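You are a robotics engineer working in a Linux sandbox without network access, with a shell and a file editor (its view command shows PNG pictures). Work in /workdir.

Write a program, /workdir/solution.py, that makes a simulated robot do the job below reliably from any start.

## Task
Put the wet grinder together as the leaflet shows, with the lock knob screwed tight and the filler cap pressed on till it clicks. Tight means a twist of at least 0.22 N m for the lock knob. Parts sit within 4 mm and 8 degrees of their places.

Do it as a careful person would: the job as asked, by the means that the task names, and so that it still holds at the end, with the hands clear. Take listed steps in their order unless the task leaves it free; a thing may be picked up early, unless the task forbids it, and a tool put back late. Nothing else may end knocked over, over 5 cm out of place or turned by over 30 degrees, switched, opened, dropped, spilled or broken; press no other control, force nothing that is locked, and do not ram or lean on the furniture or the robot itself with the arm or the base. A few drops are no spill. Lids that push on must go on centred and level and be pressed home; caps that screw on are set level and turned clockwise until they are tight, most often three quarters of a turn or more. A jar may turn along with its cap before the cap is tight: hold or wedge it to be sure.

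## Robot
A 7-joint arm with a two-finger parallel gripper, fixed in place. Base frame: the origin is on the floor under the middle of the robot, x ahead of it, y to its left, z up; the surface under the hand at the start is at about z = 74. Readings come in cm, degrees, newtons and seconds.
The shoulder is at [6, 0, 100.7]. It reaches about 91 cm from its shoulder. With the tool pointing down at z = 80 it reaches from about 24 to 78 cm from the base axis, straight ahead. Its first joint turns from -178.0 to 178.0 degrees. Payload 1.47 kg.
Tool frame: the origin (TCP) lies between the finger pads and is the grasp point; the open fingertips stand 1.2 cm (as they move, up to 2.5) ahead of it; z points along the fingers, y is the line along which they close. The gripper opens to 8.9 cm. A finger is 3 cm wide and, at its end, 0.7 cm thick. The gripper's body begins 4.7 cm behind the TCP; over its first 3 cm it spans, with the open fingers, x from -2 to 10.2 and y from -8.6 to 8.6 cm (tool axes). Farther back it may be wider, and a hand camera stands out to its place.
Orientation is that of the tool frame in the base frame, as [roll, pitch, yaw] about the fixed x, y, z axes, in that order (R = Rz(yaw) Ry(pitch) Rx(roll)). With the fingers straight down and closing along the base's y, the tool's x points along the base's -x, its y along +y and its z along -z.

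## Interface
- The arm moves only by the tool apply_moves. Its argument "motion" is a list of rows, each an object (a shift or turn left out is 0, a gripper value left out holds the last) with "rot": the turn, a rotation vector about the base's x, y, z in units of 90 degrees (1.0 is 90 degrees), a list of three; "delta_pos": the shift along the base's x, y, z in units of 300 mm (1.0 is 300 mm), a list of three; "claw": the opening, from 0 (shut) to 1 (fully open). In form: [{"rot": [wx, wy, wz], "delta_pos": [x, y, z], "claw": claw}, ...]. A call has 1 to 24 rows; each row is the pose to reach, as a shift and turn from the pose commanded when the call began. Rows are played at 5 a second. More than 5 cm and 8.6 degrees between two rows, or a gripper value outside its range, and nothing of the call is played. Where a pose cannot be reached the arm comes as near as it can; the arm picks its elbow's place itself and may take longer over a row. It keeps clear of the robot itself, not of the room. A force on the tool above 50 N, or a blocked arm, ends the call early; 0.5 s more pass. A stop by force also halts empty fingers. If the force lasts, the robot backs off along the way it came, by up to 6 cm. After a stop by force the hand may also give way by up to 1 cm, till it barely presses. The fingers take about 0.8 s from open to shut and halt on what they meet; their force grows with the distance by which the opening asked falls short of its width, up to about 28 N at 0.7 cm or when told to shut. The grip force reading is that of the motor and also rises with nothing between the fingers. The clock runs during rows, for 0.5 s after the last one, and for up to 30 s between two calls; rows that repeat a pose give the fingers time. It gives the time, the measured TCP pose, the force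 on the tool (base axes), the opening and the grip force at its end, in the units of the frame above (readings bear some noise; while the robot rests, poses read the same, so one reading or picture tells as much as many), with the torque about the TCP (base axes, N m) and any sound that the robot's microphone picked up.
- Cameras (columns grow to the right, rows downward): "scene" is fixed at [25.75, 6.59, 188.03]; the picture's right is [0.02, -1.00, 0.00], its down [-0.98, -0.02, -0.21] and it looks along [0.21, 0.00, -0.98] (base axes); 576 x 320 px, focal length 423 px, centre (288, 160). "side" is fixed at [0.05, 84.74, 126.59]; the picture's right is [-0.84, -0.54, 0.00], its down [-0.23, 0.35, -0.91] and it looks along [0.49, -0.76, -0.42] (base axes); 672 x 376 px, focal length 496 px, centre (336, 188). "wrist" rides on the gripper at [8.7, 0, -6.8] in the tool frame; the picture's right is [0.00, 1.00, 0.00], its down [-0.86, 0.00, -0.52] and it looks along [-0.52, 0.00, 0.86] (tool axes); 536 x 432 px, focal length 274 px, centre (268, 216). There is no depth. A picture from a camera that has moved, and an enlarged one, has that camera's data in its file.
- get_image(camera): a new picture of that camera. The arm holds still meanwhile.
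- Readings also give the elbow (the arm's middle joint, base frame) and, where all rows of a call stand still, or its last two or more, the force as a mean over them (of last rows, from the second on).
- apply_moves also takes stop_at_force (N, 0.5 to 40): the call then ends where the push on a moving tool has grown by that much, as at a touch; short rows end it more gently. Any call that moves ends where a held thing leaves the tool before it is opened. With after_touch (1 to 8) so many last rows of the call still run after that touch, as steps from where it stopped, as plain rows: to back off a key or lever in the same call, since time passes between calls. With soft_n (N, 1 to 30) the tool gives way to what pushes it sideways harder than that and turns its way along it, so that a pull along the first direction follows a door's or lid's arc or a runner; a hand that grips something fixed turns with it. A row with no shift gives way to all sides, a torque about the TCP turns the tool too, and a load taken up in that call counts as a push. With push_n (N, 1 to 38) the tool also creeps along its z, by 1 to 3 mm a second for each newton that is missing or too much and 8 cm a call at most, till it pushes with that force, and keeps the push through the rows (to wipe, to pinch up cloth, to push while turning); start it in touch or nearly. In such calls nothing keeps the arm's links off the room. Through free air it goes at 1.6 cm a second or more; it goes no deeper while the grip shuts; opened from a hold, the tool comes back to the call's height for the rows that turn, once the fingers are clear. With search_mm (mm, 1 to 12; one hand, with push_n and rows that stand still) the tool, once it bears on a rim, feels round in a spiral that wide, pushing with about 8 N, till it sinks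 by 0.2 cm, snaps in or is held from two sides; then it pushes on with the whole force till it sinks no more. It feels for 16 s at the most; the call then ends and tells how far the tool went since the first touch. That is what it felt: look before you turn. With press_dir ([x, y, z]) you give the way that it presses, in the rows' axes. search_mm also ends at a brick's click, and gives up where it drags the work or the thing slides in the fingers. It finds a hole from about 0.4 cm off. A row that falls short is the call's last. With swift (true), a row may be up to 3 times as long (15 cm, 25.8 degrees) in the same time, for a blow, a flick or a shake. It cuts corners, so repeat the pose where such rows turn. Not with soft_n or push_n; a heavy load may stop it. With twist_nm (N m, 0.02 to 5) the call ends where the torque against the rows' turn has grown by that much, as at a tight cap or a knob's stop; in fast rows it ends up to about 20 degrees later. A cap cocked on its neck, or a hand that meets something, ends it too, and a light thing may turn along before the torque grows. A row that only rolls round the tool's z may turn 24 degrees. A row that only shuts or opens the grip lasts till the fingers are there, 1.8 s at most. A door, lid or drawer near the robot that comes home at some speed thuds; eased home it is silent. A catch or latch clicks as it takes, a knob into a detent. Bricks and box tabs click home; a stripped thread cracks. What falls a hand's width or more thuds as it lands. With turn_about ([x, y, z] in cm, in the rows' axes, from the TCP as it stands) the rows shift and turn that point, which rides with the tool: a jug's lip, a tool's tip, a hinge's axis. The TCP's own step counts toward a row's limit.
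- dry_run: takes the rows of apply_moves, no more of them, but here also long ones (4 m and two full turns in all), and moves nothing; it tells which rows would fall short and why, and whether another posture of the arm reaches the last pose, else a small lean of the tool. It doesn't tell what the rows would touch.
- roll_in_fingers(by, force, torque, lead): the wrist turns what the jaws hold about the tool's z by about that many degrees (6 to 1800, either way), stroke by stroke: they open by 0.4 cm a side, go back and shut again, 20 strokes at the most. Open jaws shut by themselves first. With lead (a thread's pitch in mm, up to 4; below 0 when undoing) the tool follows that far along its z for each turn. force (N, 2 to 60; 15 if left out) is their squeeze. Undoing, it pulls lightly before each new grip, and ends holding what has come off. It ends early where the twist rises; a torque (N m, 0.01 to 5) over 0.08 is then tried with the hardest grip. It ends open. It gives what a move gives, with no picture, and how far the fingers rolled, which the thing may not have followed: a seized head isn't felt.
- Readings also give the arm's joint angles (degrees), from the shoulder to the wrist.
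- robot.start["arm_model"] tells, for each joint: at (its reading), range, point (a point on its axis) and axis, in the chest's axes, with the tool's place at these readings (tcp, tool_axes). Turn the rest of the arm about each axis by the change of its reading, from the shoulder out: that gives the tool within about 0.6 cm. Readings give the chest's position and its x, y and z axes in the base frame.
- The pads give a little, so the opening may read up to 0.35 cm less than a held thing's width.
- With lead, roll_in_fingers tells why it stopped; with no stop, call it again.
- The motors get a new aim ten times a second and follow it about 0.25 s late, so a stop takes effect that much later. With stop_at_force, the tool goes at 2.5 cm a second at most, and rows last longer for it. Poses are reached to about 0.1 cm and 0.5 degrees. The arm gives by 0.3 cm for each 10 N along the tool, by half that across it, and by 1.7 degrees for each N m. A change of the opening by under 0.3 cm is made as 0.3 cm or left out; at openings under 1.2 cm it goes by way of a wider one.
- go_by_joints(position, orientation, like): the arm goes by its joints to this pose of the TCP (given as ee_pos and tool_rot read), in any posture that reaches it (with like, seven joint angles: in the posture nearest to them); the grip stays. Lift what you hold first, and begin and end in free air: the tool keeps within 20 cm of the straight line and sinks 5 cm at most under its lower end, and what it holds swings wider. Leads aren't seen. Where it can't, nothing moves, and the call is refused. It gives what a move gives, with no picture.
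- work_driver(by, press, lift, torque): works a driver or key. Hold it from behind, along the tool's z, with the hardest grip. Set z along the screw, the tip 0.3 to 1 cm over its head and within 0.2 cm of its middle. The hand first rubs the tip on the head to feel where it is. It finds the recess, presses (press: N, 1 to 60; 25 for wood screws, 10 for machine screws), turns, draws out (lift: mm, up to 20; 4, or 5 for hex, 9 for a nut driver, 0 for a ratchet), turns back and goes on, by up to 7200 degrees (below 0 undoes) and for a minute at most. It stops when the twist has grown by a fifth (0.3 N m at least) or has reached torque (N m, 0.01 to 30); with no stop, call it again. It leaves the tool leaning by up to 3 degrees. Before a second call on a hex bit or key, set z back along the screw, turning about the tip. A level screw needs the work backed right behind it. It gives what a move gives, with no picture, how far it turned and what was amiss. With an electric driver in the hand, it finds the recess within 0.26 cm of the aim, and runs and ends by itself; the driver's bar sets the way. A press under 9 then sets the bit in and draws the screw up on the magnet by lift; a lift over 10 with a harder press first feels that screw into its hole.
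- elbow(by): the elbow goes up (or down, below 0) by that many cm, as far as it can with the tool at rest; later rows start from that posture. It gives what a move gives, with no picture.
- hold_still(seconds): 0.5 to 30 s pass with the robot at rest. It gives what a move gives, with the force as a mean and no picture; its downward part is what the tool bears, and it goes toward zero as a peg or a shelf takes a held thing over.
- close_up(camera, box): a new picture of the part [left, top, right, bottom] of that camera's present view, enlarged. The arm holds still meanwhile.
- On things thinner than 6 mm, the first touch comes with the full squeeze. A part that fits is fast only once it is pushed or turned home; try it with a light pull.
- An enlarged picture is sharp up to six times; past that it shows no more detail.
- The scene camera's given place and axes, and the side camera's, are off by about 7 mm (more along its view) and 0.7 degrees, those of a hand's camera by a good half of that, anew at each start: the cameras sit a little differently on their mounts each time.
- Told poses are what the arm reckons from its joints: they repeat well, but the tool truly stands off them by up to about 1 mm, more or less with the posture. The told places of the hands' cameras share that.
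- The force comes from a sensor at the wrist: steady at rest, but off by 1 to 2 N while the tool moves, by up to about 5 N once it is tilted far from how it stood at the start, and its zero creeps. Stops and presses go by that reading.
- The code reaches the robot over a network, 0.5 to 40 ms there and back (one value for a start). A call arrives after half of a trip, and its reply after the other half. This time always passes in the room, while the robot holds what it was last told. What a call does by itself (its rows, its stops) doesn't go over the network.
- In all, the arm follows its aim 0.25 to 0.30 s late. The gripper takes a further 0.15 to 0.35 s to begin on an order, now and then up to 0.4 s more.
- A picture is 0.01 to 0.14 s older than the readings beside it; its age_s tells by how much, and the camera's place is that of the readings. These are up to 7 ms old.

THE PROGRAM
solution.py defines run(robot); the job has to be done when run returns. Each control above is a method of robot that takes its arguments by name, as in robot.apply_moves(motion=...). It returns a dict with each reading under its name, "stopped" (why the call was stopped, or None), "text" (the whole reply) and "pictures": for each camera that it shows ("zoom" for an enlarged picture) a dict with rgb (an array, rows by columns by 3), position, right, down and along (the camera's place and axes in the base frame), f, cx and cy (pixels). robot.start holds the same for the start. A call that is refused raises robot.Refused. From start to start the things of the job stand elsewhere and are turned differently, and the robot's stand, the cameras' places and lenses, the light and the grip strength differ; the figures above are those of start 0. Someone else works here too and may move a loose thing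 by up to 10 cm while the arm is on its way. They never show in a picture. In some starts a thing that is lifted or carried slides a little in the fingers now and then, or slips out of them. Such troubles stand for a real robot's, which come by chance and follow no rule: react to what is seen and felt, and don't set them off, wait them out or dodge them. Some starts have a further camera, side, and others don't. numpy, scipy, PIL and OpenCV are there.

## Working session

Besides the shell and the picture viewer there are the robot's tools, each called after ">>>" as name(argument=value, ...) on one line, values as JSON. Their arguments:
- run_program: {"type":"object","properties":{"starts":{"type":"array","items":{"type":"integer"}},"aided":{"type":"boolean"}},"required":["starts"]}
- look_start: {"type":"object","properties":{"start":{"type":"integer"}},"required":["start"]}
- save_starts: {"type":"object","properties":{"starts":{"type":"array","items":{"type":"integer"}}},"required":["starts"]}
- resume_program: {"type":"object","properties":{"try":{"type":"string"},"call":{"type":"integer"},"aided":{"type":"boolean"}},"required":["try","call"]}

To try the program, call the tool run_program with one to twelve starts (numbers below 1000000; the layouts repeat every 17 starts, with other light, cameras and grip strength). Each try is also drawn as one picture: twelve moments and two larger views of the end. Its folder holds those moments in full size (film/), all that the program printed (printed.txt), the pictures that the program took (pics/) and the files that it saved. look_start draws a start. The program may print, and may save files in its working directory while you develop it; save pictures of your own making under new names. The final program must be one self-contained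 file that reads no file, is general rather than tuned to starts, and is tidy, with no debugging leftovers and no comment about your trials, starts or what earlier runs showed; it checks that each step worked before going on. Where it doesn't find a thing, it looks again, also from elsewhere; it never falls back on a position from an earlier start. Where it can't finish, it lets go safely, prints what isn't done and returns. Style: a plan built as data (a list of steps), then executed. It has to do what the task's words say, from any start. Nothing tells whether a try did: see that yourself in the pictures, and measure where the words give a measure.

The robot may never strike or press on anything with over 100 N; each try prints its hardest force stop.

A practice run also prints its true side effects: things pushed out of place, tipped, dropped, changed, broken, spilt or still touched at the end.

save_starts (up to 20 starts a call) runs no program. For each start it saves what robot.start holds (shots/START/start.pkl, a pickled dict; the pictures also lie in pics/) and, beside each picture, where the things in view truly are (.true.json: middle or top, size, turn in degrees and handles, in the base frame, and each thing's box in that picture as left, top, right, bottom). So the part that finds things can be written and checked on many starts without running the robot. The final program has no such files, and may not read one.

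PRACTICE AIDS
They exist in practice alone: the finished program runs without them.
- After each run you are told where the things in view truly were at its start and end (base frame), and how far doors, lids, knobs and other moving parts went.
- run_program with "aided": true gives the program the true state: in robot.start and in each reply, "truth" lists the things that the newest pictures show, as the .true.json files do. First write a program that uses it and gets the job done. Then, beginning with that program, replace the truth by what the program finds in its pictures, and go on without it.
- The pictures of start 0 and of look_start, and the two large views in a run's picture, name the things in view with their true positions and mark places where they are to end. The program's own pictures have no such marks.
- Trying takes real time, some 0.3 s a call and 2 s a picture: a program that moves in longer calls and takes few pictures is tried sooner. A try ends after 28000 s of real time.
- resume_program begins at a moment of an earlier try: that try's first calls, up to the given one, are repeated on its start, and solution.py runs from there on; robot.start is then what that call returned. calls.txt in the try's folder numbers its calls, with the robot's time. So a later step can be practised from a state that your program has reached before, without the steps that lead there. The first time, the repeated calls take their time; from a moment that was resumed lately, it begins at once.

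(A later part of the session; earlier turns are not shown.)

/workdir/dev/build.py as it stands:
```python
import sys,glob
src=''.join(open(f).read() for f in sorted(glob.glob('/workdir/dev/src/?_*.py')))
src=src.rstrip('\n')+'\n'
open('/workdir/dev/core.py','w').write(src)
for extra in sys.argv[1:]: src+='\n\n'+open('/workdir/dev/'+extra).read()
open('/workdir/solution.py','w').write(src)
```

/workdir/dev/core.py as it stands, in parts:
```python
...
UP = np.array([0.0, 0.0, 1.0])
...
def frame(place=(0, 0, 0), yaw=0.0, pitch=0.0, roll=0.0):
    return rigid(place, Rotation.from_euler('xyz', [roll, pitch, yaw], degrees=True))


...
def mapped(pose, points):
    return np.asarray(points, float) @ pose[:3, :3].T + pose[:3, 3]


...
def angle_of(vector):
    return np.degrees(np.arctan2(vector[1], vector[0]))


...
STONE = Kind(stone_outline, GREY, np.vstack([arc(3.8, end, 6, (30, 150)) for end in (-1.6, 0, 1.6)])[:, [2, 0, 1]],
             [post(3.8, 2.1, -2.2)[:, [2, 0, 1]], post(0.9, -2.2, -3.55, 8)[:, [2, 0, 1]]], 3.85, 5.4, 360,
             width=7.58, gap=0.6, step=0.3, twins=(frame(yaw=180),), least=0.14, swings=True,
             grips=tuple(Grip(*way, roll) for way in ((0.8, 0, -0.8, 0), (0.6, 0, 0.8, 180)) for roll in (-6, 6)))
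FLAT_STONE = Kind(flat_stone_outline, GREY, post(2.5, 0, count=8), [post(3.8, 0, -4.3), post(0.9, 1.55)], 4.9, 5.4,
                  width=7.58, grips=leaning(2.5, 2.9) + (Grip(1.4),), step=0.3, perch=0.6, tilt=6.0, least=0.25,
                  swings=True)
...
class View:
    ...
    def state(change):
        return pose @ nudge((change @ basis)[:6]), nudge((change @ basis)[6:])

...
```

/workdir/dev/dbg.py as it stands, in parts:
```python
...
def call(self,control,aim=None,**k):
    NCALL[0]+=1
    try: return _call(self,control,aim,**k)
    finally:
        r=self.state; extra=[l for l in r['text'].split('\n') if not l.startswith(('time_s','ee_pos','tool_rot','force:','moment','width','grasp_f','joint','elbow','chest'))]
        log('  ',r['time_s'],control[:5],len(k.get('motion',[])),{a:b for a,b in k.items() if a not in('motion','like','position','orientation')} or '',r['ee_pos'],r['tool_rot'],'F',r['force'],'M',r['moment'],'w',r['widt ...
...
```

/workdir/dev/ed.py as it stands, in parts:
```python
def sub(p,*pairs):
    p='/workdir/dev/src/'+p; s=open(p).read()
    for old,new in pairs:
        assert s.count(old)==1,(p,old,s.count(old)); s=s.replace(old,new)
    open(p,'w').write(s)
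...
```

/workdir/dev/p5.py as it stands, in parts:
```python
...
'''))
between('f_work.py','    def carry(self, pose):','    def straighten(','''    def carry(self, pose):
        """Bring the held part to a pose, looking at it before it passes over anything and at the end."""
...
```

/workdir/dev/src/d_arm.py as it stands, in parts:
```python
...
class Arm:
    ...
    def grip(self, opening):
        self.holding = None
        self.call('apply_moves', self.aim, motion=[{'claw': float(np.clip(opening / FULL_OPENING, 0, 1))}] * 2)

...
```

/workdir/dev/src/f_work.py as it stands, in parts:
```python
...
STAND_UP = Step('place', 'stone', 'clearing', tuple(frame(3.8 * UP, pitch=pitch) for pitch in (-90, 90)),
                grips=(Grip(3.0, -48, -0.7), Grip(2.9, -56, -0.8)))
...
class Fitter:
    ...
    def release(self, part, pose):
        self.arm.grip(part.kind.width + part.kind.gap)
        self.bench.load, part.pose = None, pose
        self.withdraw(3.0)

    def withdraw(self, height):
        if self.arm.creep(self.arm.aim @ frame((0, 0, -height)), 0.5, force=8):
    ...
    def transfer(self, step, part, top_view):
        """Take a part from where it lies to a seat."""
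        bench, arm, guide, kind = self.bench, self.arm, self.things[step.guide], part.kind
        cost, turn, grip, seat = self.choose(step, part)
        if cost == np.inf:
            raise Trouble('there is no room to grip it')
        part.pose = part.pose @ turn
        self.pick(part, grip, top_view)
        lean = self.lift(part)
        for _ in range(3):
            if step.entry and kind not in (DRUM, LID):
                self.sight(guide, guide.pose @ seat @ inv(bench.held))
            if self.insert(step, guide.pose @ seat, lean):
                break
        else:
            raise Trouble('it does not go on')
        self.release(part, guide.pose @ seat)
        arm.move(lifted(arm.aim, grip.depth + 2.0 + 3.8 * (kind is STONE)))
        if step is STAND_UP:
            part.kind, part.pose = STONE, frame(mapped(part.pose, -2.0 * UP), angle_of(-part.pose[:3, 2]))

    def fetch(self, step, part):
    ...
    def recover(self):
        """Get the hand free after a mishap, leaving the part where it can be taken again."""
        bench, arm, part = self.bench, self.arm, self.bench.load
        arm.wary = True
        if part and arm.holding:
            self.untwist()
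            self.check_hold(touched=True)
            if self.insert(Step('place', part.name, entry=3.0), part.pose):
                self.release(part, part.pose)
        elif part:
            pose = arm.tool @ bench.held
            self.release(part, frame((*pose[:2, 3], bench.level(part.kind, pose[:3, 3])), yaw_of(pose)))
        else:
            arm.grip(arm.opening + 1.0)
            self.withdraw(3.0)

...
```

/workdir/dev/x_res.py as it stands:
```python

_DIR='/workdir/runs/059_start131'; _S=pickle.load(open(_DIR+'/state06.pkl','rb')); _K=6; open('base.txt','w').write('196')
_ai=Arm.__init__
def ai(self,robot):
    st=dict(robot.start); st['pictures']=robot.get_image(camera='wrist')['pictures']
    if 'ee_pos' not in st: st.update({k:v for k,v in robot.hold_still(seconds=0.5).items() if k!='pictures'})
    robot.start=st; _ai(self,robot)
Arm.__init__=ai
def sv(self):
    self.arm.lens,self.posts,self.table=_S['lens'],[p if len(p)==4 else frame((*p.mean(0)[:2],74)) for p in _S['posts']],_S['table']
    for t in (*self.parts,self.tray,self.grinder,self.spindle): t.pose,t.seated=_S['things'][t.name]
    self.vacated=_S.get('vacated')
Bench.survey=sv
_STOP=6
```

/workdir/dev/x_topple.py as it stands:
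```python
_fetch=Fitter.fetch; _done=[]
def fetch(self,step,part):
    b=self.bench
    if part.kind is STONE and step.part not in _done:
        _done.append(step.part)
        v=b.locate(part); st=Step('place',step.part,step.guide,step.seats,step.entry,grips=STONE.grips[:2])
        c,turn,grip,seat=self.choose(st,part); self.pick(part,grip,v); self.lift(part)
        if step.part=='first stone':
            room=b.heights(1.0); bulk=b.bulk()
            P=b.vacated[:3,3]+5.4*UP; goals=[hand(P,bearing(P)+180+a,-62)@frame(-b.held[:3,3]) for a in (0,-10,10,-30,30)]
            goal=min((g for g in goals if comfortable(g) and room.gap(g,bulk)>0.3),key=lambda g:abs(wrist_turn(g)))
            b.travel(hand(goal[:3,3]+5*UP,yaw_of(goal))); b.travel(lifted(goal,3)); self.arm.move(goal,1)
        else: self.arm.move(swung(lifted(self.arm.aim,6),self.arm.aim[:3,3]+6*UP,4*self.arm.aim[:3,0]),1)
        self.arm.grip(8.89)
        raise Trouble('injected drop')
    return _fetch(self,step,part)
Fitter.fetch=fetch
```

View /workdir/runs/064_start105/film.png

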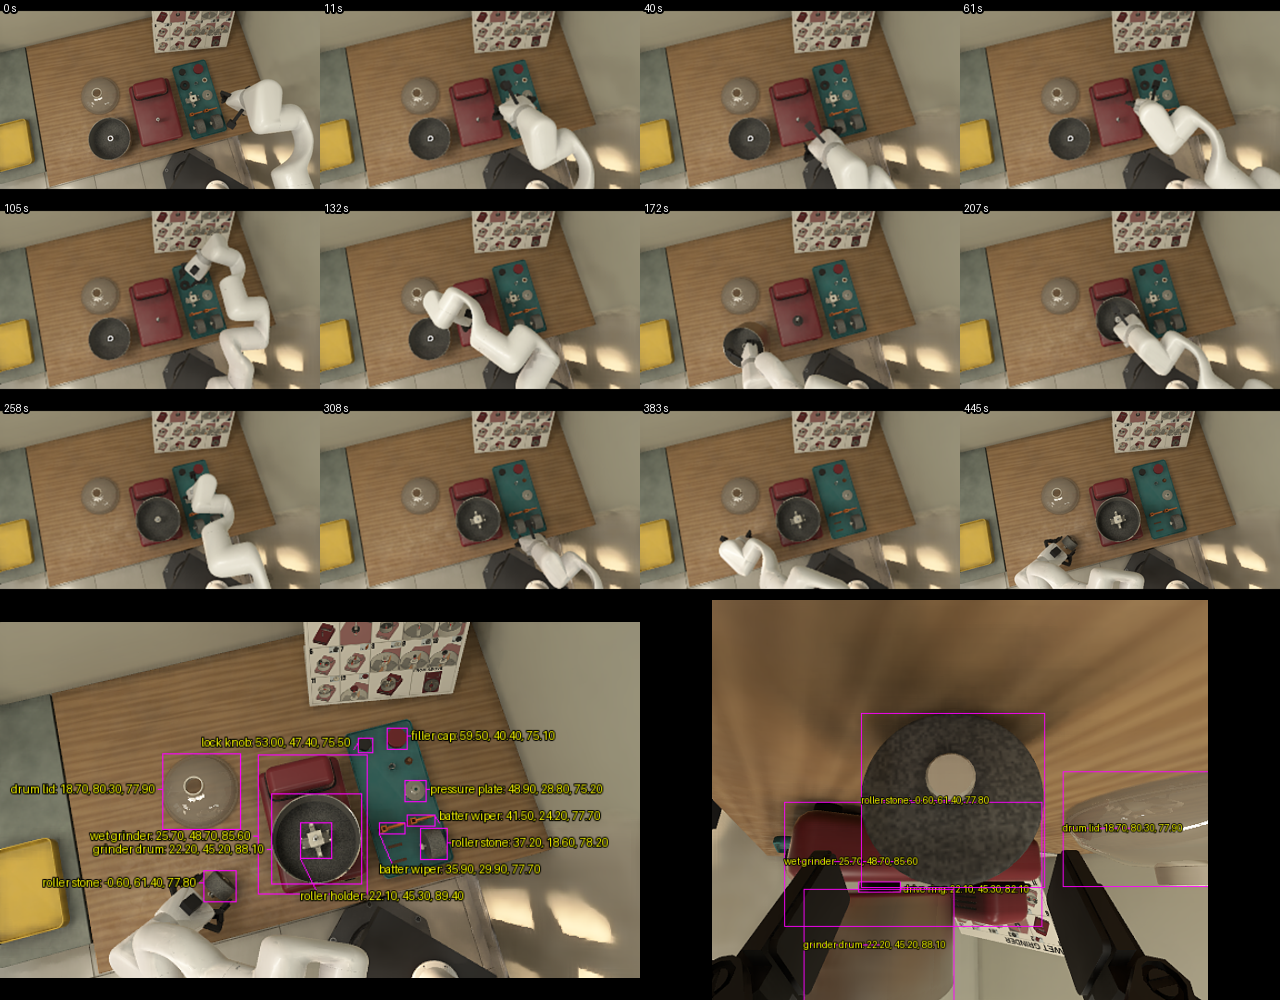

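```bash
cd /workdir/dev; cat src/e_bench.py
```

```text
# ---------------------------------------------------------------- the bench: what stands where

@dataclass(eq=False)
class Thing:
    name: str
    kind: Kind
    pose: Optional[np.ndarray] = None       # where it was last seen
    seated: bool = False
    disturbed: bool = False                 # it no longer lies as it was laid out

    @property
    def place(self):
        return self.pose[:3, 3]

    @property
    def guises(self):
        """The kinds as which it is sought: a stone that has gone astray may have toppled."""
        return STONES if self.kind in STONES and self.pose is not None else (self.kind,)


LARGE, STONES = (TRAY, GRINDER, DRUM, LID), (STONE, FLAT_STONE)
FOOT = SHOULDER * (1, 1, 0) + TABLE * UP

# Turn of the hand, pitch, and where the spindle's tip then stands in the camera's frame.
CALIBRATION_VIEWS = [(0, 0, (0, 0, 16)), (60, -30, (-8, 0, 14)), (120, 0, (0, 0, 16)), (0, -25, (0, -8, 22)),
                     (-60, -30, (8, 0, 14)), (-120, 0, (0, 2.5, 15)), (0, 20, (0, -7, 14)), (0, 0, (0, -6, 13))]


def at_ease(angle):
    """A tool pose high above everything, toward a bearing."""
    return hand(SHOULDER + 35 * direction(angle) + 17 * UP, angle + 180, -15)


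def wide_lookouts(angle):
    """Places from which to look for a large thing: each a point, a height, a radius and a heading."""
    return [(FOOT + far * direction(angle + a), 48, 45, None)
            for far, a in ((50, 5), (55, 25), (45, -20), (45, 50), (60, 0), (65, 35), (50, -50), (55, 75))]


class Bench:
    def __init__(self, robot, parts):
        self.robot, self.arm, self.table = robot, Arm(robot), TABLE
        self.tray, self.grinder, self.parts = Thing('tray', TRAY), Thing('grinder', GRINDER), parts
        self.spindle = Thing('spindle', STUD)
        self.clearing = Thing('clearing', FLAT_STONE)       # a spot of open table
        self.posts, self.mistaken, self.vacated = [], [], None
        self.load, self.held = None, None       # the part in the fingers and its pose in the tool's frame

    # Moving about.

    def heights(self, margin, without=None):
        solids = [mapped(thing.pose, solid) for thing in self.known(self.load, without) for solid in thing.kind.solids]
        solids += [mapped(post, WIPER_POST) for post in self.posts if not without or apart(post, without.pose) > 1]
        if self.tray.pose is not None:
            solids += [mapped(self.tray.pose, solid) for solid in (TRAY_FLOOR, *LEAFLET)]
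        return HeightMap(solids, margin, self.table)

    def level(self, kind, places):
        """How high the origin of a loose thing is when it stands at these places."""
        if kind in (TRAY, GRINDER) or self.spindle.pose is None:
            return kind.height + self.table
        solids = [mapped(self.tray.pose, TRAY_FLOOR), *(mapped(self.grinder.pose, s) for s in GRINDER.solids[:2])]
        solids += [mapped(drum.pose, DRUM.solids[1]) for drum in self.parts if drum.kind is DRUM and drum.seated]
        return kind.height + HeightMap(solids, 0, self.table).under(places)

    def bulk(self):
        """Points on the hand and on what it holds, in the tool's frame."""
        points = [HAND_POINTS, finger_points(self.arm.opening, 1.0)]
        return np.vstack(points + [mapped(self.held, solid) for solid in (self.load.kind.solids if self.load else [])])

    def route(self, goal):
        """The poses by which to go up, across and down to a goal: the lowest way clear of everything."""
        start, bulk = self.arm.tool, self.bulk()
        spare = 0.8 if reachable(start, 0.8) else 4.0

        def ascent(pose, level):
            """The poses by which to rise from a pose to a level, drawing in where the arm is too short."""
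            top = lifted(pose, max(0.0, level - pose[2, 3]))
            straight = drawn_in = top
            while stretch(straight)[0] > FULL_STRETCH and straight[2, 3] > pose[2, 3] + 0.5:
                straight = lifted(straight, -0.5)
            for _ in range(40):
                if stretch(drawn_in)[0] < FULL_STRETCH:
                    break
                drawn_in = shifted(drawn_in, -direction(bearing(top[:3, 3])))
            return [straight, drawn_in]

        def free(first, last):
            at, turn = blend(first, last)
            if apart(first, last) < 0.01 and turn < 0.1:
                return True
            shares = np.linspace(0, 1, int(max(distance(first, last), turn / 4)) + 2)
            return all(reachable(pose, spare) and room.gap(pose, bulk) > margin for pose in map(at, shares))

        for margin in np.array([1, 0.5, 0.2]) * (self.load.kind if self.load else Kind).berth:
            room = self.heights(margin)
            for level in np.arange(min(start[2, 3], goal[2, 3]), 126.0, 1.5):
                route = [start, *ascent(start, level), *ascent(goal, level)[::-1], goal]
                if all(free(*leg) for leg in zip(route, route[1:])):
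                    return [last for first, last in zip(route, route[1:]) if not np.allclose(first, last, atol=1e-3)]
        raise Trouble('there is no clear way for the hand')

    def travel(self, goal, speed=3.5):
        for pose in self.route(goal):
            self.arm.move(pose, speed)

    def sighting(self, point, tool, sight):
        """The tool pose, turned like this one, from which a point stands at sight in the camera's frame."""
        return shifted(tool, point - mapped(tool @ self.arm.lens, sight))

    def look_down(self, point, height, facing=None):
        """Bring the camera over a point, if possible with the picture's top or bottom toward facing."""
        room, bulk, options = self.heights(2.0), self.bulk(), []
        easy = bearing(point) + 180
        headings = [(abs(turn) / 40, easy + turn) for turn in range(-120, 121, 30)]
        headings += [] if facing is None else [(-6, facing), (-6, facing + 180)]
        for (cost, heading), pitch, rise, back in product(headings, (-18, -28), (0, 4, 8, 14), (0, 5, 10, 20)):
            eye = point + (height + rise) * UP - back * direction(bearing(point))
            cost += rise + 1.5 * back + (pitch if height > 40 else -pitch) / 10
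            options.append((cost, self.sighting(eye, hand(eye, heading, pitch), 0 * UP)))
        for _, tool in sorted(options, key=lambda option: option[0]):
            if comfortable(tool) and room.gap(tool, bulk) > 2.0:
                return self.travel(tool)
        raise Trouble('there is no place to look from')

    # Finding things.

    def candidates(self, view, kind, around, span, known=()):
        """The likeliest (merit, pose) pairs for a thing of this kind in a view."""
        places, found, large = grid(around, span, kind.step), [], kind in LARGE
        places[:, 2] = self.level(kind, places)
        for other in known:
            if not large and other.kind not in LARGE:
                places = places[norm((places - other.place)[:, :2], axis=1) > 1.8]
        turns = [frame(yaw=a) for a in np.arange(0, kind.period or 1, 4 if large else 8)]
        for _, pose in search(view, kind, turns, places, kind.step, True, 4 if large else 6):
            for start in [pose, *(pose @ twin for twin in kind.twins)]:
                if large:
                    fitted, merit, _ = fit([view], kind, start, (1, 1, 1, 0, 0, 5 * bool(kind.period)), 2 * kind.step)
                else:
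                    fitted, merit = refind(view, kind, start, 5 * kind.step, kind.slack, 9)
                    merit *= 1.0 if (abs(inv(self.tray.pose) @ fitted)[:2, 3] < (21, 10)).all() else 0.75
                merit *= likeness(view, kind, fitted, coloured=kind is STONE)
                found.append((merit, lifted(fitted, (pose - fitted)[2, 3])))
        return found

    def known(self, *without):
        return [thing for thing in (self.tray, self.grinder, *self.parts)
                if thing.pose is not None and thing not in without]

    def vacant(self, kind, pose, others):
        """Whether a thing of this kind could stand at a pose, given where the others are."""
        if any(other is kind and distance(pose, wrong) < 1.8 for other, wrong in self.mistaken):
            return False
        if kind in (DRUM, LID):
            return all(apart(pose, other.pose) > (18 if other.kind in (DRUM, LID) else 10)
                       for other in others if other.kind in LARGE and not other.seated)
        return kind in LARGE or all(distance(pose, other.pose) > 1.8 for other in others if other.kind not in LARGE)

    def identify(self, view, things, around, span):
        """Give each of these things the best free match that the view has; gives those that got none."""
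        offers = [(merit, pose, kind) for kind in dict.fromkeys(kind for thing in things for kind in thing.guises)
                  for merit, pose in self.candidates(view, kind, around, span, self.known(*things))
                  if merit > kind.least]
        missing = list(things)
        for _, pose, kind in sorted(offers, key=lambda offer: (offer[2] in (DRUM, LID, SPRING), -offer[0])):
            thing = next((thing for thing in missing if kind in thing.guises), None)
            if thing and self.vacant(kind, pose, self.known(*missing)):
                thing.disturbed |= thing.pose is not None and (kind is FLAT_STONE or apart(pose, thing.pose) > 1.5)
                thing.kind, thing.pose = kind, pose
                missing.remove(thing)
        return missing

    def find(self, things, lookouts):
        """Look down from one place after another till all these things are found."""
        for point, height, radius, facing in lookouts:
            with suppress(Trouble):
                self.look_down(point, height, facing)
            things = self.identify(self.arm.look(point, radius), things, point, 1.3 * radius)
            if not things:
                return
        raise Trouble('not found: ' + ', '.join(thing.name for thing in things))

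    def find_tray(self, lookouts):
        """The tray's x is made to point away from the robot, toward the leaflet."""
        self.find([self.tray], lookouts)
        if self.tray.pose[:3, 0] @ direction(bearing(self.tray.place)) < 0:
            self.tray.pose = self.tray.pose @ frame(yaw=180)

    def survey(self):
        """Take up an easy posture, find everything, and learn how the camera sits on the hand."""
        picture = self.robot.get_image(camera='scene')['pictures']['scene']
        view = View(picture, camera_of(picture))
        shown = [offer for kind in (GRINDER, TRAY) for offer in sorted(
            self.candidates(view, kind, FOOT, 75), key=lambda offer: -offer[0])[:1] if offer[0] > 0.1]
        angle = bearing(shown[0][1][:3, 3]) if shown else 0.0
        self.arm.unwind(at_ease(angle))
        self.find([self.grinder], wide_lookouts(angle))
        angle = bearing(self.grinder.place)
        self.find_tray(wide_lookouts(angle - 20))
        self.find([part for part in self.parts if part.kind in LARGE], wide_lookouts(angle))
        self.calibrate()
        self.find_tray([(self.tray.place, 46, 36, yaw_of(self.tray.pose) + 90)] + wide_lookouts(angle - 20))
        self.find([part for part in self.parts if part.kind not in LARGE], self.lookouts())
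        self.posts = [lifted(part.pose, self.table - part.place[2]) for part in self.parts if part.kind is WIPER]
        self.vacated = next(lifted(part.pose, self.table - part.place[2]) for part in self.parts if part.kind is DRUM)

    def choose_clearing(self, part):
        """Of the table that the drum has left free, the spot farthest from everything but this part."""
        spots = [shifted(self.vacated, 4 * direction(angle)) for angle in range(0, 360, 45)]
        self.clearing.pose = max(spots, key=lambda spot: min(apart(spot, other.pose) for other in self.known(part)))

    def lookouts(self):
        """Places from which to look for a small part: over the tray, then round about it."""
        across, tray = yaw_of(self.tray.pose) + 90, self.tray.pose
        return ([(self.tray.place, 35, 23, across)]
                + [(mapped(tray, (x, 0, 0)), 28, 14, facing) for facing in (across, None) for x in (-12, 11)]
                + [(mapped(tray, (x, y, 0)), 27, 20, None) for x, y in product((0, -16, 13), (-14, 14))])

    def calibrate(self):
        """Look at the spindle's tip from all sides: that tells its place and the camera's mount."""
        arm = self.arm
        for _ in range(3):
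            self.find([self.grinder], [(mapped(self.grinder.pose, (3, y, 0)), 45, 30, None) for y in (0, 8, -8)])
            tip, views, seeds = self.grinder.pose @ frame(STUD.height * UP), [], []
            for turn, pitch, sight in CALIBRATION_VIEWS:
                tool = hand(0 * UP, bearing(tip[:3, 3]) + 180 + turn, pitch)
                tools = [self.sighting(tip[:3, 3], tool, np.multiply(sight, near)) for near in (1, 0.92, 0.84)]
                for tool in list(filter(comfortable, tools))[:1]:
                    with suppress(Trouble):
                        self.travel(tool)
                    view = arm.look(tip[:3, 3], STUD.size)
                    seed, quality = refind(view, STUD, tip, 1.2, (0.3, 0.3, 0.1, 0, 0, 0))
                    if quality > 0.6:
                        views, seeds = views + [view], seeds + [seed]
                        tip = np.mean(seeds, 0)
            if len(views) >= 5:
                tip, quality, mount = fit(views, STUD, tip, (1, 1, 1, 0, 0, 0), 0.15, (0.4,) * 3 + (0.5,) * 3, seeds)
                if quality > 0.4:
                    arm.lens, self.table = arm.lens @ mount, tip[2, 3] - STUD.height
                    self.spindle.pose, self.grinder.pose = tip, tip @ frame(-STUD.height * UP)
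                    return
        raise Trouble('the spindle could not be measured')

    def track(self, view, around):
        """Notice loose parts that are no longer where they were; gives those not found again."""
        astray = []
        for part in self.parts:
            if not part.seated and part.pose is not None and view.shows(part.place[None])[0]:
                pose, quality = refind(view, part.kind, part.pose, 0.5, part.kind.slack)
                if quality * likeness(view, part.kind, pose) < 0.12:
                    astray.append(part)
        return self.identify(view, astray, around, 22) if astray else []

    def grounded(self, kind, pose):
        """The pose, kept at a height that the surface under it allows."""
        level = self.level(kind, pose[:3, 3])
        return lifted(pose, np.clip(pose[2, 3], level - kind.perch - 0.15, level + 0.15) - pose[2, 3])

    def locate(self, part):
        """Measure a loose part from straight above; gives the close picture of it."""
        self.mistaken = []
        for _ in range(6):
            above = part.place
            elsewhere = wide_lookouts(bearing(self.grinder.place)) if part.kind in LARGE else self.lookouts()
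            with suppress(Trouble):
                self.look_down(above, 19)
            if part in self.track(self.arm.look(), above):
                self.find([part], [(above, 36, 28, None)] + elsewhere)
            if norm(part.place - above) > 2.5:
                continue
            view, kind = self.arm.look(part.place, part.kind.size), part.kind
            starts = [part.pose, *(part.pose @ twin for twin in kind.twins)]
            for span in (0.8, 2.0):
                pose, quality = max((refind(view, kind, start, span, kind.slack, 6) for start in starts),
                                    key=lambda found: found[1] * likeness(view, kind, found[0]))
                if quality > 0.55:
                    part.pose = self.grounded(kind, pose)
                    return view
            self.mistaken.append((kind, part.pose))
            self.find([part], elsewhere)
        raise Trouble('it could not be measured')
```

```bash
cd /workdir/dev; tail -n 150 ../runs/064_start105/log.txt | grep -v "   fit" | cut -c1-330 | head -n 70
```

```text
   412.7 apply 4  [-0.74, 61.29, 79.85] [180.0, 41.4, 167.6] F [0.3, -0.2, -5.1] M [0.02, 0.09, 0.0] w 7.6 21.8 J [  4 -38 -48] 
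   413.6 apply 2  [-0.76, 61.21, 79.33] [180.0, 41.5, 167.6] F [0.5, -0.2, -5.5] M [0.02, 0.11, 0.0] w 7.6 21.9 J [  4 -38 -47] 
   414.6 apply 2  [-0.74, 61.28, 78.93] [180.0, 41.5, 167.6] F [-0.3, -0.4, -4.9] M [0.05, 0.05, 0.04] w 7.6 21.7 J [  4 -38 -47] 
> lower stone calls 172 views 63
   415.9 apply 4 {'stop_at_force': 4.0} [-0.75, 61.22, 78.62] [179.9, 41.5, 167.6] F [0.5, -0.1, -3.8] M [0.04, 0.01, 0.03] w 7.6 22.2 J [  4 -38 -47] stopped in row 4: the force on the tool changed by as much as was asked; the commanded pose now lies on the row's line, as far along as the tool got
> release second stone calls 173 views 63
   417.3 apply 2  [-0.74, 61.22, 78.62] [-180.0, 41.6, 167.6] F [0.4, -0.1, -0.1] M [0.01, 0.06, 0.0] w 8.76 0.1 J [  4 -38 -47] mean force: [0.32, -0.24, -0.86]
   418.6 apply 7 {'stop_at_force': 8} [-1.38, 61.42, 79.43] [179.9, 41.6, 167.5] F [0.4, 0.1, 0.0] M [0.0, 0.07, -0.02] w 8.76 0.2 J [  4 -38 -48] stops so far: 1 stopped in row 4: the arm was blocked (arm near the robot's body); the commanded pose is now the measured one
! release the fingers caught on something lk 0.63
! transfer the fingers caught on something lk 0.63
> recover calls 175 views 63
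   419.6 apply 2  [-1.39, 61.41, 79.42] [-180.0, 41.6, 167.6] F [0.3, -0.1, -0.1] M [0.01, 0.05, 0.0] w 8.76 0.1 J [  4 -38 -48] mean force: [0.35, -0.01, -0.19] stops so far: 1
   420.5 apply 7 {'stop_at_force': 8} [-1.57, 61.42, 79.54] [-180.0, 41.6, 167.6] F [0.3, -0.1, 0.1] M [0.02, 0.06, -0.01] w 8.76 0.1 J [  4 -38 -48] stops so far: 2 stopped in row 3: the arm was blocked (arm near the robot's body); the commanded pose is now the measured one
! recover the fingers caught on something lk 0.63
> locate second stone calls 177 views 63
   422.0 apply 4 {'stop_at_force': 12} [-1.56, 61.44, 81.3] [180.0, 41.5, 167.6] F [0.0, 0.0, -0.2] M [0.0, 0.01, 0.0] w 8.76 0.2 J [  4 -37 -48] stops so far: 3 stopped in row 2: the arm was blocked (arm near the robot's body); the commanded pose is now the measured one
> transfer stone second stone calls 178 views 65
> choose stone second stone calls 178 views 65
  chose 1.43 0.0 Grip(depth=3.0, pitch=-48, offset=-0.7, heading=0.0, roll=0.0) -12.0
> pick second stone calls 178 views 65
   426.1 apply 2  [-1.55, 61.45, 81.3] [180.0, 41.6, 167.6] F [0.1, 0.0, -0.2] M [0.0, 0.03, 0.0] w 8.76 0.1 J [  4 -37 -48] mean force: [0.05, -0.05, -0.18] stops so far: 3
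   427.0 apply 4 {'stop_at_force': 12} [-1.53, 61.43, 81.35] [179.9, 41.6, 167.5] F [0.1, -0.2, -0.1] M [0.03, 0.02, 0.03] w 8.76 0.1 J [  4 -38 -48] stops so far: 4 stopped in row 1: the arm was blocked (arm near the robot's body); the commanded pose is now the measured one
! pick the arm was stopped: stopped in row 1: the arm was blocked (arm near the robot's body); the commanded pose is now the measured one lk 0.58
! transfer the arm was stopped: stopped in row 1: the arm was blocked (arm near the robot's body); the commanded pose is now the measured one lk 0.58
> recover calls 180 views 65
   428.0 apply 2  [-1.54, 61.43, 81.35] [180.0, 41.6, 167.6] F [0.1, -0.1, -0.1] M [0.0, 0.04, 0.01] w 8.76 0.0 J [  4 -38 -48] mean force: [0.12, -0.02, -0.14] stops so far: 4
   428.6 apply 7 {'stop_at_force': 8} [-1.54, 61.43, 81.35] [180.0, 41.6, 167.6] F [0.1, -0.1, -0.1] M [0.0, 0.04, 0.01] w 8.76 0.2 J [  4 -38 -48] stops so far: 5 stopped in row 1: the arm was blocked (arm near the robot's body); the commanded pose is now the measured one
! recover the fingers caught on something lk 0.58
> locate second stone calls 182 views 65
   429.5 apply 4 {'stop_at_force': 12} [-1.54, 61.44, 81.45] [179.9, 41.5, 167.5] F [0.1, 0.3, 0.4] M [-0.02, 0.06, -0.02] w 8.76 0.0 J [  4 -38 -48] stops so far: 6 stopped in row 1: the arm was blocked (arm near the robot's body); the commanded pose is now the measured one
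> transfer stone second stone calls 183 views 67
> choose stone second stone calls 183 views 67
  chose 1.43 0.0 Grip(depth=3.0, pitch=-48, offset=-0.7, heading=0.0, roll=0.0) -12.0
> pick second stone calls 183 views 67
   433.8 apply 2  [-1.54, 61.43, 81.41] [180.0, 41.6, 167.6] F [0.2, 0.0, -0.1] M [-0.01, 0.04, 0.0] w 8.76 0.0 J [  4 -38 -48] mean force: [0.25, 0.02, -0.03] stops so far: 6
   434.7 apply 4 {'stop_at_force': 12} [-1.52, 61.41, 81.46] [179.9, 41.6, 167.5] F [0.3, 0.2, 0.4] M [-0.02, 0.09, -0.02] w 8.76 0.0 J [  4 -38 -48] stops so far: 7 stopped in row 1: the arm was blocked (arm near the robot's body); the commanded pose is now the measured one
! pick the arm was stopped: stopped in row 1: the arm was blocked (arm near the robot's body); the commanded pose is now the measured one lk 0.60
! transfer the arm was stopped: stopped in row 1: the arm was blocked (arm near the robot's body); the commanded pose is now the measured one lk 0.60
> recover calls 185 views 67
   435.7 apply 2  [-1.53, 61.41, 81.45] [180.0, 41.6, 167.6] F [0.3, 0.0, -0.1] M [-0.01, 0.05, -0.01] w 8.76 0.0 J [  4 -38 -48] mean force: [0.25, 0.02, -0.11] stops so far: 7
   436.3 apply 7 {'stop_at_force': 8} [-1.53, 61.41, 81.45] [180.0, 41.6, 167.6] F [0.3, 0.0, -0.2] M [0.0, 0.05, 0.0] w 8.76 0.0 J [  4 -38 -48] stops so far: 8 stopped in row 1: the arm was blocked (arm near the robot's body); the commanded pose is now the measured one
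! recover the fingers caught on something lk 0.60
> locate second stone calls 187 views 67
   437.3 apply 4 {'stop_at_force': 12} [-1.5, 61.42, 81.76] [179.9, 41.5, 167.5] F [-0.1, 0.3, -0.2] M [-0.03, -0.01, -0.02] w 8.76 0.0 J [  4 -38 -48] stops so far: 9 stopped in row 1: the arm was blocked (arm near the robot's body); the commanded pose is now the measured one
> transfer stone second stone calls 188 views 69
> choose stone second stone calls 188 views 69
  chose 1.43 0.0 Grip(depth=3.0, pitch=-48, offset=-0.7, heading=0.0, roll=0.0) -12.0
> pick second stone calls 188 views 69
   441.7 apply 2  [-1.5, 61.41, 81.74] [180.0, 41.6, 167.6] F [0.1, 0.0, 0.0] M [0.0, 0.04, 0.0] w 8.76 0.1 J [  4 -38 -48] mean force: [0.15, -0.04, -0.17] stops so far: 9
   442.6 apply 4 {'stop_at_force': 12} [-1.49, 61.39, 81.79] [179.9, 41.5, 167.5] F [0.6, 0.2, 0.1] M [0.0, 0.09, -0.02] w 8.76 0.1 J [  4 -38 -48] stops so far: 10 stopped in row 1: the arm was blocked (arm near the robot's body); the commanded pose is now the measured one
! pick the arm was stopped: stopped in row 1: the arm was blocked (arm near the robot's body); the commanded pose is now the measured one lk 0.59
! transfer the arm was stopped: stopped in row 1: the arm was blocked (arm near the robot's body); the commanded pose is now the measured one lk 0.59
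> recover calls 190 views 69
   443.6 apply 2  [-1.49, 61.37, 81.74] [-180.0, 41.6, 167.6] F [0.5, 0.1, -0.2] M [-0.02, 0.07, -0.02] w 8.76 0.1 J [  4 -38 -48] mean force: [0.49, 0.09, -0.19] stops so far: 10
   444.2 apply 7 {'stop_at_force': 8} [-1.49, 61.38, 81.75] [-180.0, 41.6, 167.6] F [0.3, 0.0, -0.2] M [0.0, 0.05, -0.01] w 8.76 0.1 J [  4 -38 -48] stops so far: 11 stopped in row 1: the arm was blocked (arm near the robot's body); the commanded pose is now the measured one
! recover the fingers caught on something lk 0.59
   445.2 apply 4 {'stop_at_force': 12} [-1.5, 61.4, 82.12] [179.9, 41.5, 167.5] F [0.4, -0.2, 0.0] M [0.02, 0.05, 0.02] w 8.76 0.1 J [  4 -38 -49] stops so far: 12 stopped in row 1: the arm was blocked (arm near the robot's body); the commanded pose is now the measured one
```

```bash
cd /workdir/dev; cat resume.py; cat dbg.py | head -80; cat > ../solution.py <<'E'
def run(robot):
    s=robot.start
    def show(t,r): print(t,r['ee_pos'],r['tool_rot'],r['joint angles'],r['elbow'],r['stopped'],r['text'][:0])
    show('start',s)
    print(robot.dry_run(motion=[{'delta_pos':[0,0,0.3]}])['text'])
    print(robot.dry_run(motion=[{'delta_pos':[-0.06,0.015,0.07]}])['text'])
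    for by in (8,-8):
        try:
            r=robot.elbow(by=by); show('elbow',r); print(r['text'])
        except robot.Refused as e: print('ref',e)
        r=robot.apply_moves(motion=[{'delta_pos':[0,0,0.02*k]} for k in range(1,8)]); show('up',r)
        if not r['stopped']: break
E
```

```text
import sys,glob,re,subprocess
r,k=sys.argv[1],int(sys.argv[2]); a,_,b=r.partition(':'); d=glob.glob('/workdir/runs/%03d_start%s'%(int(a),b or '*'))[0]
n=int(re.search(r'STEP %d .* robot calls (\d+)'%k,open(d+'/log.txt').read()).group(1))
import os
base=int(open(d+'/base.txt').read()) if os.path.exists(d+'/base.txt') else 0
n+=base
open('/workdir/dev/x_res.py','w').write("""
_DIR='%s'; _S=pickle.load(open(_DIR+'/state%02d.pkl','rb')); _K=%d; open('base.txt','w').write('%d')
_ai=Arm.__init__
def ai(self,robot):
    st=dict(robot.start); st['pictures']=robot.get_image(camera='wrist')['pictures']
    if 'ee_pos' not in st: st.update({k:v for k,v in robot.hold_still(seconds=0.5).items() if k!='pictures'})
    robot.start=st; _ai(self,robot)
Arm.__init__=ai
def sv(self):
    self.arm.lens,self.posts,self.table=_S['lens'],[p if len(p)==4 else frame((*p.mean(0)[:2],74)) for p in _S['posts']],_S['table']
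    for t in (*self.parts,self.tray,self.grinder,self.spindle): t.pose,t.seated=_S['things'][t.name]
    self.vacated=_S.get('vacated')
Bench.survey=sv
_STOP=%s
"""%(d,k,k,n,os.environ.get("STOP",99)))
subprocess.run(['python','/workdir/dev/build.py','dbg.py','x_res.py']+sys.argv[3:])
print(d[9:],n, open(d+'/calls.txt').read().count('\n'))
import pickle, time, traceback
np.set_printoptions(precision=2, suppress=True, linewidth=220)
LOG=open('log.txt','w',buffering=1); COUNT=[0]; TRUTH={}
def log(*a): print(*a,file=LOG)
_vinit=View.__init__
def _init(self,picture,mount,tool=None,opening=0.0):
    _vinit(self,picture,mount,tool,opening); COUNT[0]+=1; self.id=COUNT[0]
    d={k:v for k,v in picture.items() if k!='rgb'}; d['jpg']=cv2.imencode('.jpg',picture['rgb'],[1,95])[1]
    pickle.dump((d,mount,tool,opening),open('v%03d.pkl'%self.id,'wb'))
View.__init__=_init
NAMES={id(v):k for k,v in list(globals().items()) if isinstance(v,Kind)}
_lk=likeness
def likeness(view,kind,pose,coloured=False):
    r=_lk(view,kind,pose,coloured); LK[0]=r; return r
LK=[0]
FITS=open('fits.pkl','wb')
def show(p): return '%s y%.1f t%.1f'%(p[:3,3],yaw_of(p),np.degrees(np.arccos(min(1,abs(p[2,2])))))
_fit=fit
def fit(views,kind,pose,*a,**k):
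    r=_fit(views,kind,pose,*a,**k); n=NAMES.get(id(kind),'?')
    log('   fit',n,[v.id for v in views],show(r[0]),'d',(r[0]-pose)[:3,3],'q%.2f'%r[1])
    pickle.dump((n,[v.id for v in views],pose,r),FITS); FITS.flush()
    return r
_call=Arm.call; NCALL=[0]
def call(self,control,aim=None,**k):
    NCALL[0]+=1
    try: return _call(self,control,aim,**k)
    finally:
        r=self.state; extra=[l for l in r['text'].split('\n') if not l.startswith(('time_s','ee_pos','tool_rot','force:','moment','width','grasp_f','joint','elbow','chest'))]
        log('  ',r['time_s'],control[:5],len(k.get('motion',[])),{a:b for a,b in k.items() if a not in('motion','like','position','orientation')} or '',r['ee_pos'],r['tool_rot'],'F',r['force'],'M',r['moment'],'w',r['width'],r['grasp_force'],'J',np.round(r['joint angles']).astype(int)[[2,4,6]],' '.join(extra)[:200])
Arm.call=call
def traced(cls,name):
    f=getattr(cls,name)
    def g(self,*a,**k):
        log('>',name,*[getattr(x,'part',None) or getattr(x,'name','') for x in a if isinstance(x,(Step,Thing))],'calls',NCALL[0],'views',COUNT[0])
        h0=self.bench.held if name=='check_hold' else None
        try: r=f(self,*a,**k)
        except Trouble as e: log('!',name,e,'lk %.2f'%LK[0]); raise
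        if name=='sits': log('  SEEN',r,'lk %.2f'%LK[0])
        if name=='choose': log('  chose',round(r[0],2),yaw_of(r[1]).round(),r[2],yaw_of(r[3]).round())
        if name=='check_hold' and self.bench.held is not h0: log('  SLIDE',self.bench.load.name,(self.bench.held-h0)[:3,3],turn_between(h0,self.bench.held))
        if name=='pick':
            b=self.bench
            log('  HELD',b.load.name,name,b.held[:3,3],'seen-held',None if self.as_seen is None else ((self.as_seen-b.held)[:3,3],turn_between(b.held,self.as_seen)))
        if name=='see_held' and r is not None and len(a)>1: log('  SLIDE',self.bench.load.name,(r-a[0])[:3,3],turn_between(a[0],r))
        if name=='calibrate': log('  mount',self.arm.lens[:3,3],self.spindle.place)
        return r
    setattr(cls,name,g)
_carry=Fitter.carry_out
def carry_out(self,step):
    b=self.bench; k=PLAN.index(step)-1
    if k<0: return _carry(self,step)
    if k<globals().get('_K',0): return
    if k>globals().get('_STOP',99): raise Trouble('stop')
    pickle.dump(dict(things={n:(t.pose,t.seated) for n,t in {**self.things,'tray':b.tray,'grinder':b.grinder}.items()},lens=b.arm.lens,posts=b.posts,table=b.table,vacated=b.vacated),open('state%02d.pkl'%k,'wb'))
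    log('STEP',k,step.action,step.part,'robot calls',RC[0])
    return _carry(self,step)
Fitter.carry_out=carry_out
RC=[0]
class Counting:
    def __init__(s,r): s._r=r
    def __getattr__(s,n):
        f=getattr(s._r,n)
        if n in('start','Refused'): return f
        def g(**k): RC[0]+=1; return f(**k)
        return g
for n in 'recover transfer choose pick check_hold sight lift straighten lower align tighten press release sits'.split(): traced(Fitter,n)
for n in 'survey calibrate locate find'.split(): traced(Bench,n)
_run=run
def run(robot):
    try: _run(Counting(robot))
    except Exception: traceback.print_exc(file=LOG); print(traceback.format_exc()[-400:])
```

>>> resume_program(try="064_start105", call=240)

```text
start 105: the program ran to its end; ended at 427 s after 6 calls; force stops 0; side effects: none; picture: runs/065_start105/film.png
truly, at the start (base frame, cm): wet grinder middle [25.7, 48.7, 85.6], turned -46.0 degrees; drive ring middle [47.4, 42.4, 75.0], turned -45.0 degrees; grinder drum middle [2.5, 61.4, 79.4], turned -41.0 degrees; nylon washer middle [55.5, 34.3, 75.4], turned -45.0 degrees; roller holder middle [42.1, 35.0, 77.3], turned -45.0 degrees; roller stone middle [30.7, 25.2, 78.2], turned -45.0 degrees; batter wiper middle [35.9, 29.9, 77.7], turned -135.0 degrees; roller stone middle [37.2, 18.6, 78.2], turned -45.0 degrees; batter wiper middle [41.5, 24.2, 77.7], turned -135.0 degrees; pressure plate middle [48.9, 28.8, 75.2], turned -45.0 degrees; steel spring middle [51.5, 37.6, 75.3], turned -45.0 degrees; drum lid middle [18.7, 80.3, 77.9], turned -42.0 degrees; lock knob middle [53.0, 47.4, 75.5], turned -45.0 degrees; filler cap middle [59.5, 40.4, 75.1], turned -45.0 degrees; teal tray middle [44.9,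 32.2, 76.7], turned -45.0 degrees
truly, at the end (base frame, cm): wet grinder middle [25.7, 48.7, 85.6], turned -46.0 degrees; drive ring middle [22.1, 45.3, 82.1], turned 70.0 degrees; grinder drum middle [22.2, 45.2, 88.1], turned -76.0 degrees; nylon washer middle [22.1, 45.3, 91.3], turned -12.0 degrees; roller holder middle [22.1, 45.3, 89.4], turned -43.0 degrees; roller stone middle [-0.6, 61.4, 77.8], turned -12.0 degrees; batter wiper middle [35.9, 29.9, 77.7], turned -135.0 degrees; roller stone middle [37.2, 18.6, 78.2], turned -45.0 degrees; batter wiper middle [41.5, 24.2, 77.7], turned -135.0 degrees; pressure plate middle [48.9, 28.8, 75.2], turned -45.0 degrees; steel spring middle [51.5, 37.6, 75.3], turned -45.0 degrees; drum lid middle [18.7, 80.3, 77.9], turned -42.0 degrees; lock knob middle [53.0, 47.4, 75.5], turned -45.0 degrees; filler cap middle [59.5, 40.4, 75.1], turned -45.0 degrees
start [-1.54, 61.42, 79.54] [180.0, 41.6, 167.6] [107.8, 61.5, 4.2, 55.6, -37.5, 89.5, -47.6] [-2.99, 26.79, 110.08] stopped in row 3: the arm was blocked (arm near the robot's body); the commanded pose is now the measured one 
every row is in reach
every row is in reach
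elbow [-1.55, 61.42, 79.55] [180.0, 41.5, 167.6] [107.8, 61.5, 4.2, 55.6, -37.5, 89.5, -47.6] [-2.99, 26.79, 110.08] None 
time_s: 421.4
ee_pos: [-1.55, 61.42, 79.55]
tool_rot: [180.0, 41.5, 167.6]
force: [0.0, -0.2, -0.3]
moment: [0.01, 0.0, 0.01]
width: 8.76
grasp_force: 0.0
joint angles: [107.8, 61.5, 4.2, 55.6, -37.5, 89.5, -47.6]
elbow: [-2.99, 26.79, 110.08]
out of reach, approached as far as the arm can: row 1
chest position: [-0.01, -0.0, 100.71]
chest axes: [[1.0, 0.0, 0.0], [0.0, 1.0, 0.0], [0.0, 0.0, 1.0]]
stops so far: 2
up [-1.52, 61.44, 80.92] [179.8, 41.5, 167.5] [107.7, 60.2, 4.3, 55.7, -37.5, 90.4, -48.1] [-2.89, 26.59, 110.69] stopped in row 4: the arm was blocked (arm near the robot's body); the commanded pose is now the measured one 
elbow [-1.49, 61.38, 80.79] [-180.0, 41.4, 167.5] [82.3, 84.6, 84.3, 53.2, -107.1, 122.8, -39.4] [4.69, 29.7, 102.89] None 
time_s: 424.7
ee_pos: [-1.49, 61.38, 80.79]
tool_rot: [-180.0, 41.4, 167.5]
force: [0.6, 0.0, -0.1]
moment: [-0.01, 0.09, -0.02]
width: 8.76
grasp_force: 0.1
joint angles: [82.3, 84.6, 84.3, 53.2, -107.1, 122.8, -39.4]
elbow: [4.69, 29.7, 102.89]
chest position: [-0.01, -0.0, 100.71]
chest axes: [[1.0, -0.0001, 0.0], [0.0001, 1.0, 0.0], [0.0, 0.0, 1.0]]
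stops so far: 3
up [-1.54, 61.39, 85.09] [179.9, 41.6, 167.6] [83.3, 80.4, 84.0, 51.8, -104.9, 125.0, -41.5] [4.21, 29.39, 105.01] None
```

```bash
cd /workdir/dev; grep -l "near the robot" ../runs/*/log.txt ../runs/*/printed.txt | head -20; cat > ../solution.py <<'E'
def run(robot):
    s=robot.start
    def show(t,r): print(t,r['ee_pos'],r['tool_rot'],r['joint angles'],r['elbow'],r['stopped'],r['text'][:0])
    show('start',s)
    for by in (-2,-2,-2):
        try:
            r=robot.elbow(by=by); show('elbow',r)
        except robot.Refused as e: print('ref',e)
        r=robot.apply_moves(motion=[{'delta_pos':[-0.011*k,0.0024*k,0.0125*k]} for k in range(1,8)]); show('back',r)
        if r['stopped']: continue
        r=robot.apply_moves(motion=[{'delta_pos':[0,0,0.05*k]} for k in range(1,12)]); show('up',r)
        if not r['stopped']: break
E
```

```text
../runs/064_start105/log.txt
../runs/064_start105/printed.txt
../runs/065_start105/printed.txt
```

>>> resume_program(try="064_start105", call=240)

```text
start 105: the program ran to its end; ended at 428 s after 3 calls; force stops 0; side effects: none; picture: runs/066_start105/film.png
truly, at the start (base frame, cm): wet grinder middle [25.7, 48.7, 85.6], turned -46.0 degrees; drive ring middle [47.4, 42.4, 75.0], turned -45.0 degrees; grinder drum middle [2.5, 61.4, 79.4], turned -41.0 degrees; nylon washer middle [55.5, 34.3, 75.4], turned -45.0 degrees; roller holder middle [42.1, 35.0, 77.3], turned -45.0 degrees; roller stone middle [30.7, 25.2, 78.2], turned -45.0 degrees; batter wiper middle [35.9, 29.9, 77.7], turned -135.0 degrees; roller stone middle [37.2, 18.6, 78.2], turned -45.0 degrees; batter wiper middle [41.5, 24.2, 77.7], turned -135.0 degrees; pressure plate middle [48.9, 28.8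, 75.2], turned -45.0 degrees; steel spring middle [51.5, 37.6, 75.3], turned -45.0 degrees; drum lid middle [18.7, 80.3, 77.9], turned -42.0 degrees; lock knob middle [53.0, 47.4, 75.5], turned -45.0 degrees; filler cap middle [59.5, 40.4, 75.1], turned -45.0 degrees; teal tray middle [44.9, 32.2, 76.7], turned -45.0 degrees
truly, at the end (base frame, cm): wet grinder middle [25.7, 48.7, 85.6], turned -46.0 degrees; grinder drum middle [22.2, 45.2, 88.1], turned -76.0 degrees; roller holder middle [22.1, 45.3, 89.4], turned -43.0 degrees; roller stone middle [-0.6, 61.4, 77.8], turned -12.0 degrees; batter wiper middle [35.9, 29.9, 77.7], turned -135.0 degrees; roller stone middle [37.2, 18.6, 78.2], turned -45.0 degrees; batter wiper middle [41.5, 24.2, 77.7], turned -135.0 degrees; pressure plate middle [48.9, 28.8, 75.2], turned -45.0 degrees; drum lid middle [18.7, 80.3, 77.9], turned -42.0 degrees; lock knob middle [53.0, 47.4, 75.5], turned -45.0 degrees; filler cap middle [59.5, 40.4, 75.1], turned -45.0 degrees
start [-1.54, 61.42, 79.54] [180.0, 41.6, 167.6] [107.8, 61.5, 4.2, 55.6, -37.5, 89.5, -47.6] [-2.99, 26.79, 110.08] stopped in row 3: the arm was blocked (arm near the robot's body); the commanded pose is now the measured one 
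elbow [-1.51, 61.42, 79.54] [179.9, 41.5, 167.5] [94.3, 66.2, 34.3, 53.7, -61.6, 99.5, -40.9] [0.92, 28.31, 108.51] None 
back [-3.84, 61.96, 82.16] [179.9, 41.5, 167.5] [99.4, 68.5, 33.4, 44.0, -61.0, 104.3, -44.2] [-1.59, 27.99, 107.39] None 
up [-3.75, 61.71, 95.64] [179.6, 41.6, 167.8] [102.4, 75.6, 90.3, 22.7, -120.9, 130.4, -59.5] [-5.21, 26.6, 107.99] None
```

```bash
cd /workdir/dev; cp -r src src_064; python - <<'E'
from ed import *
sub('f_work.py',
("""        self.arm.grip(part.kind.width + part.kind.gap)
        self.bench.load, part.pose = None, pose
""","""        self.arm.grip(part.kind.width + part.kind.gap)
        self.bench.load, part.pose = None, pose
        if part.kind is FLAT_STONE and abs(pose[2, 2]) < 0.5:
            part.kind, part.pose = STONE, frame(mapped(pose, -2.0 * UP), angle_of(-pose[:3, 2]))
"""),
("""        if step is STAND_UP:
            part.kind, part.pose = STONE, frame(mapped(part.pose, -2.0 * UP), angle_of(-part.pose[:3, 2]))
""",""),
("""        arm.wary = True
        if part and arm.holding:""","""        arm.wary = True
        if "near the robot's body" in (arm.state['stopped'] or ''):
            arm.call('elbow', by=-2)
        if part and arm.holding:"""))
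E
python build.py dbg.py x_topple.py; cat ed.py
```

```text
def sub(p,*pairs):
    p='/workdir/dev/src/'+p; s=open(p).read()
    for old,new in pairs:
        assert s.count(old)==1,(p,old,s.count(old)); s=s.replace(old,new)
    open(p,'w').write(s)
def between(p,a,b,new):
    p='/workdir/dev/src/'+p; s=open(p).read(); i=s.index(a); j=s.index(b,i) if b else len(s); open(p,'w').write(s[:i]+new+s[j:])
```

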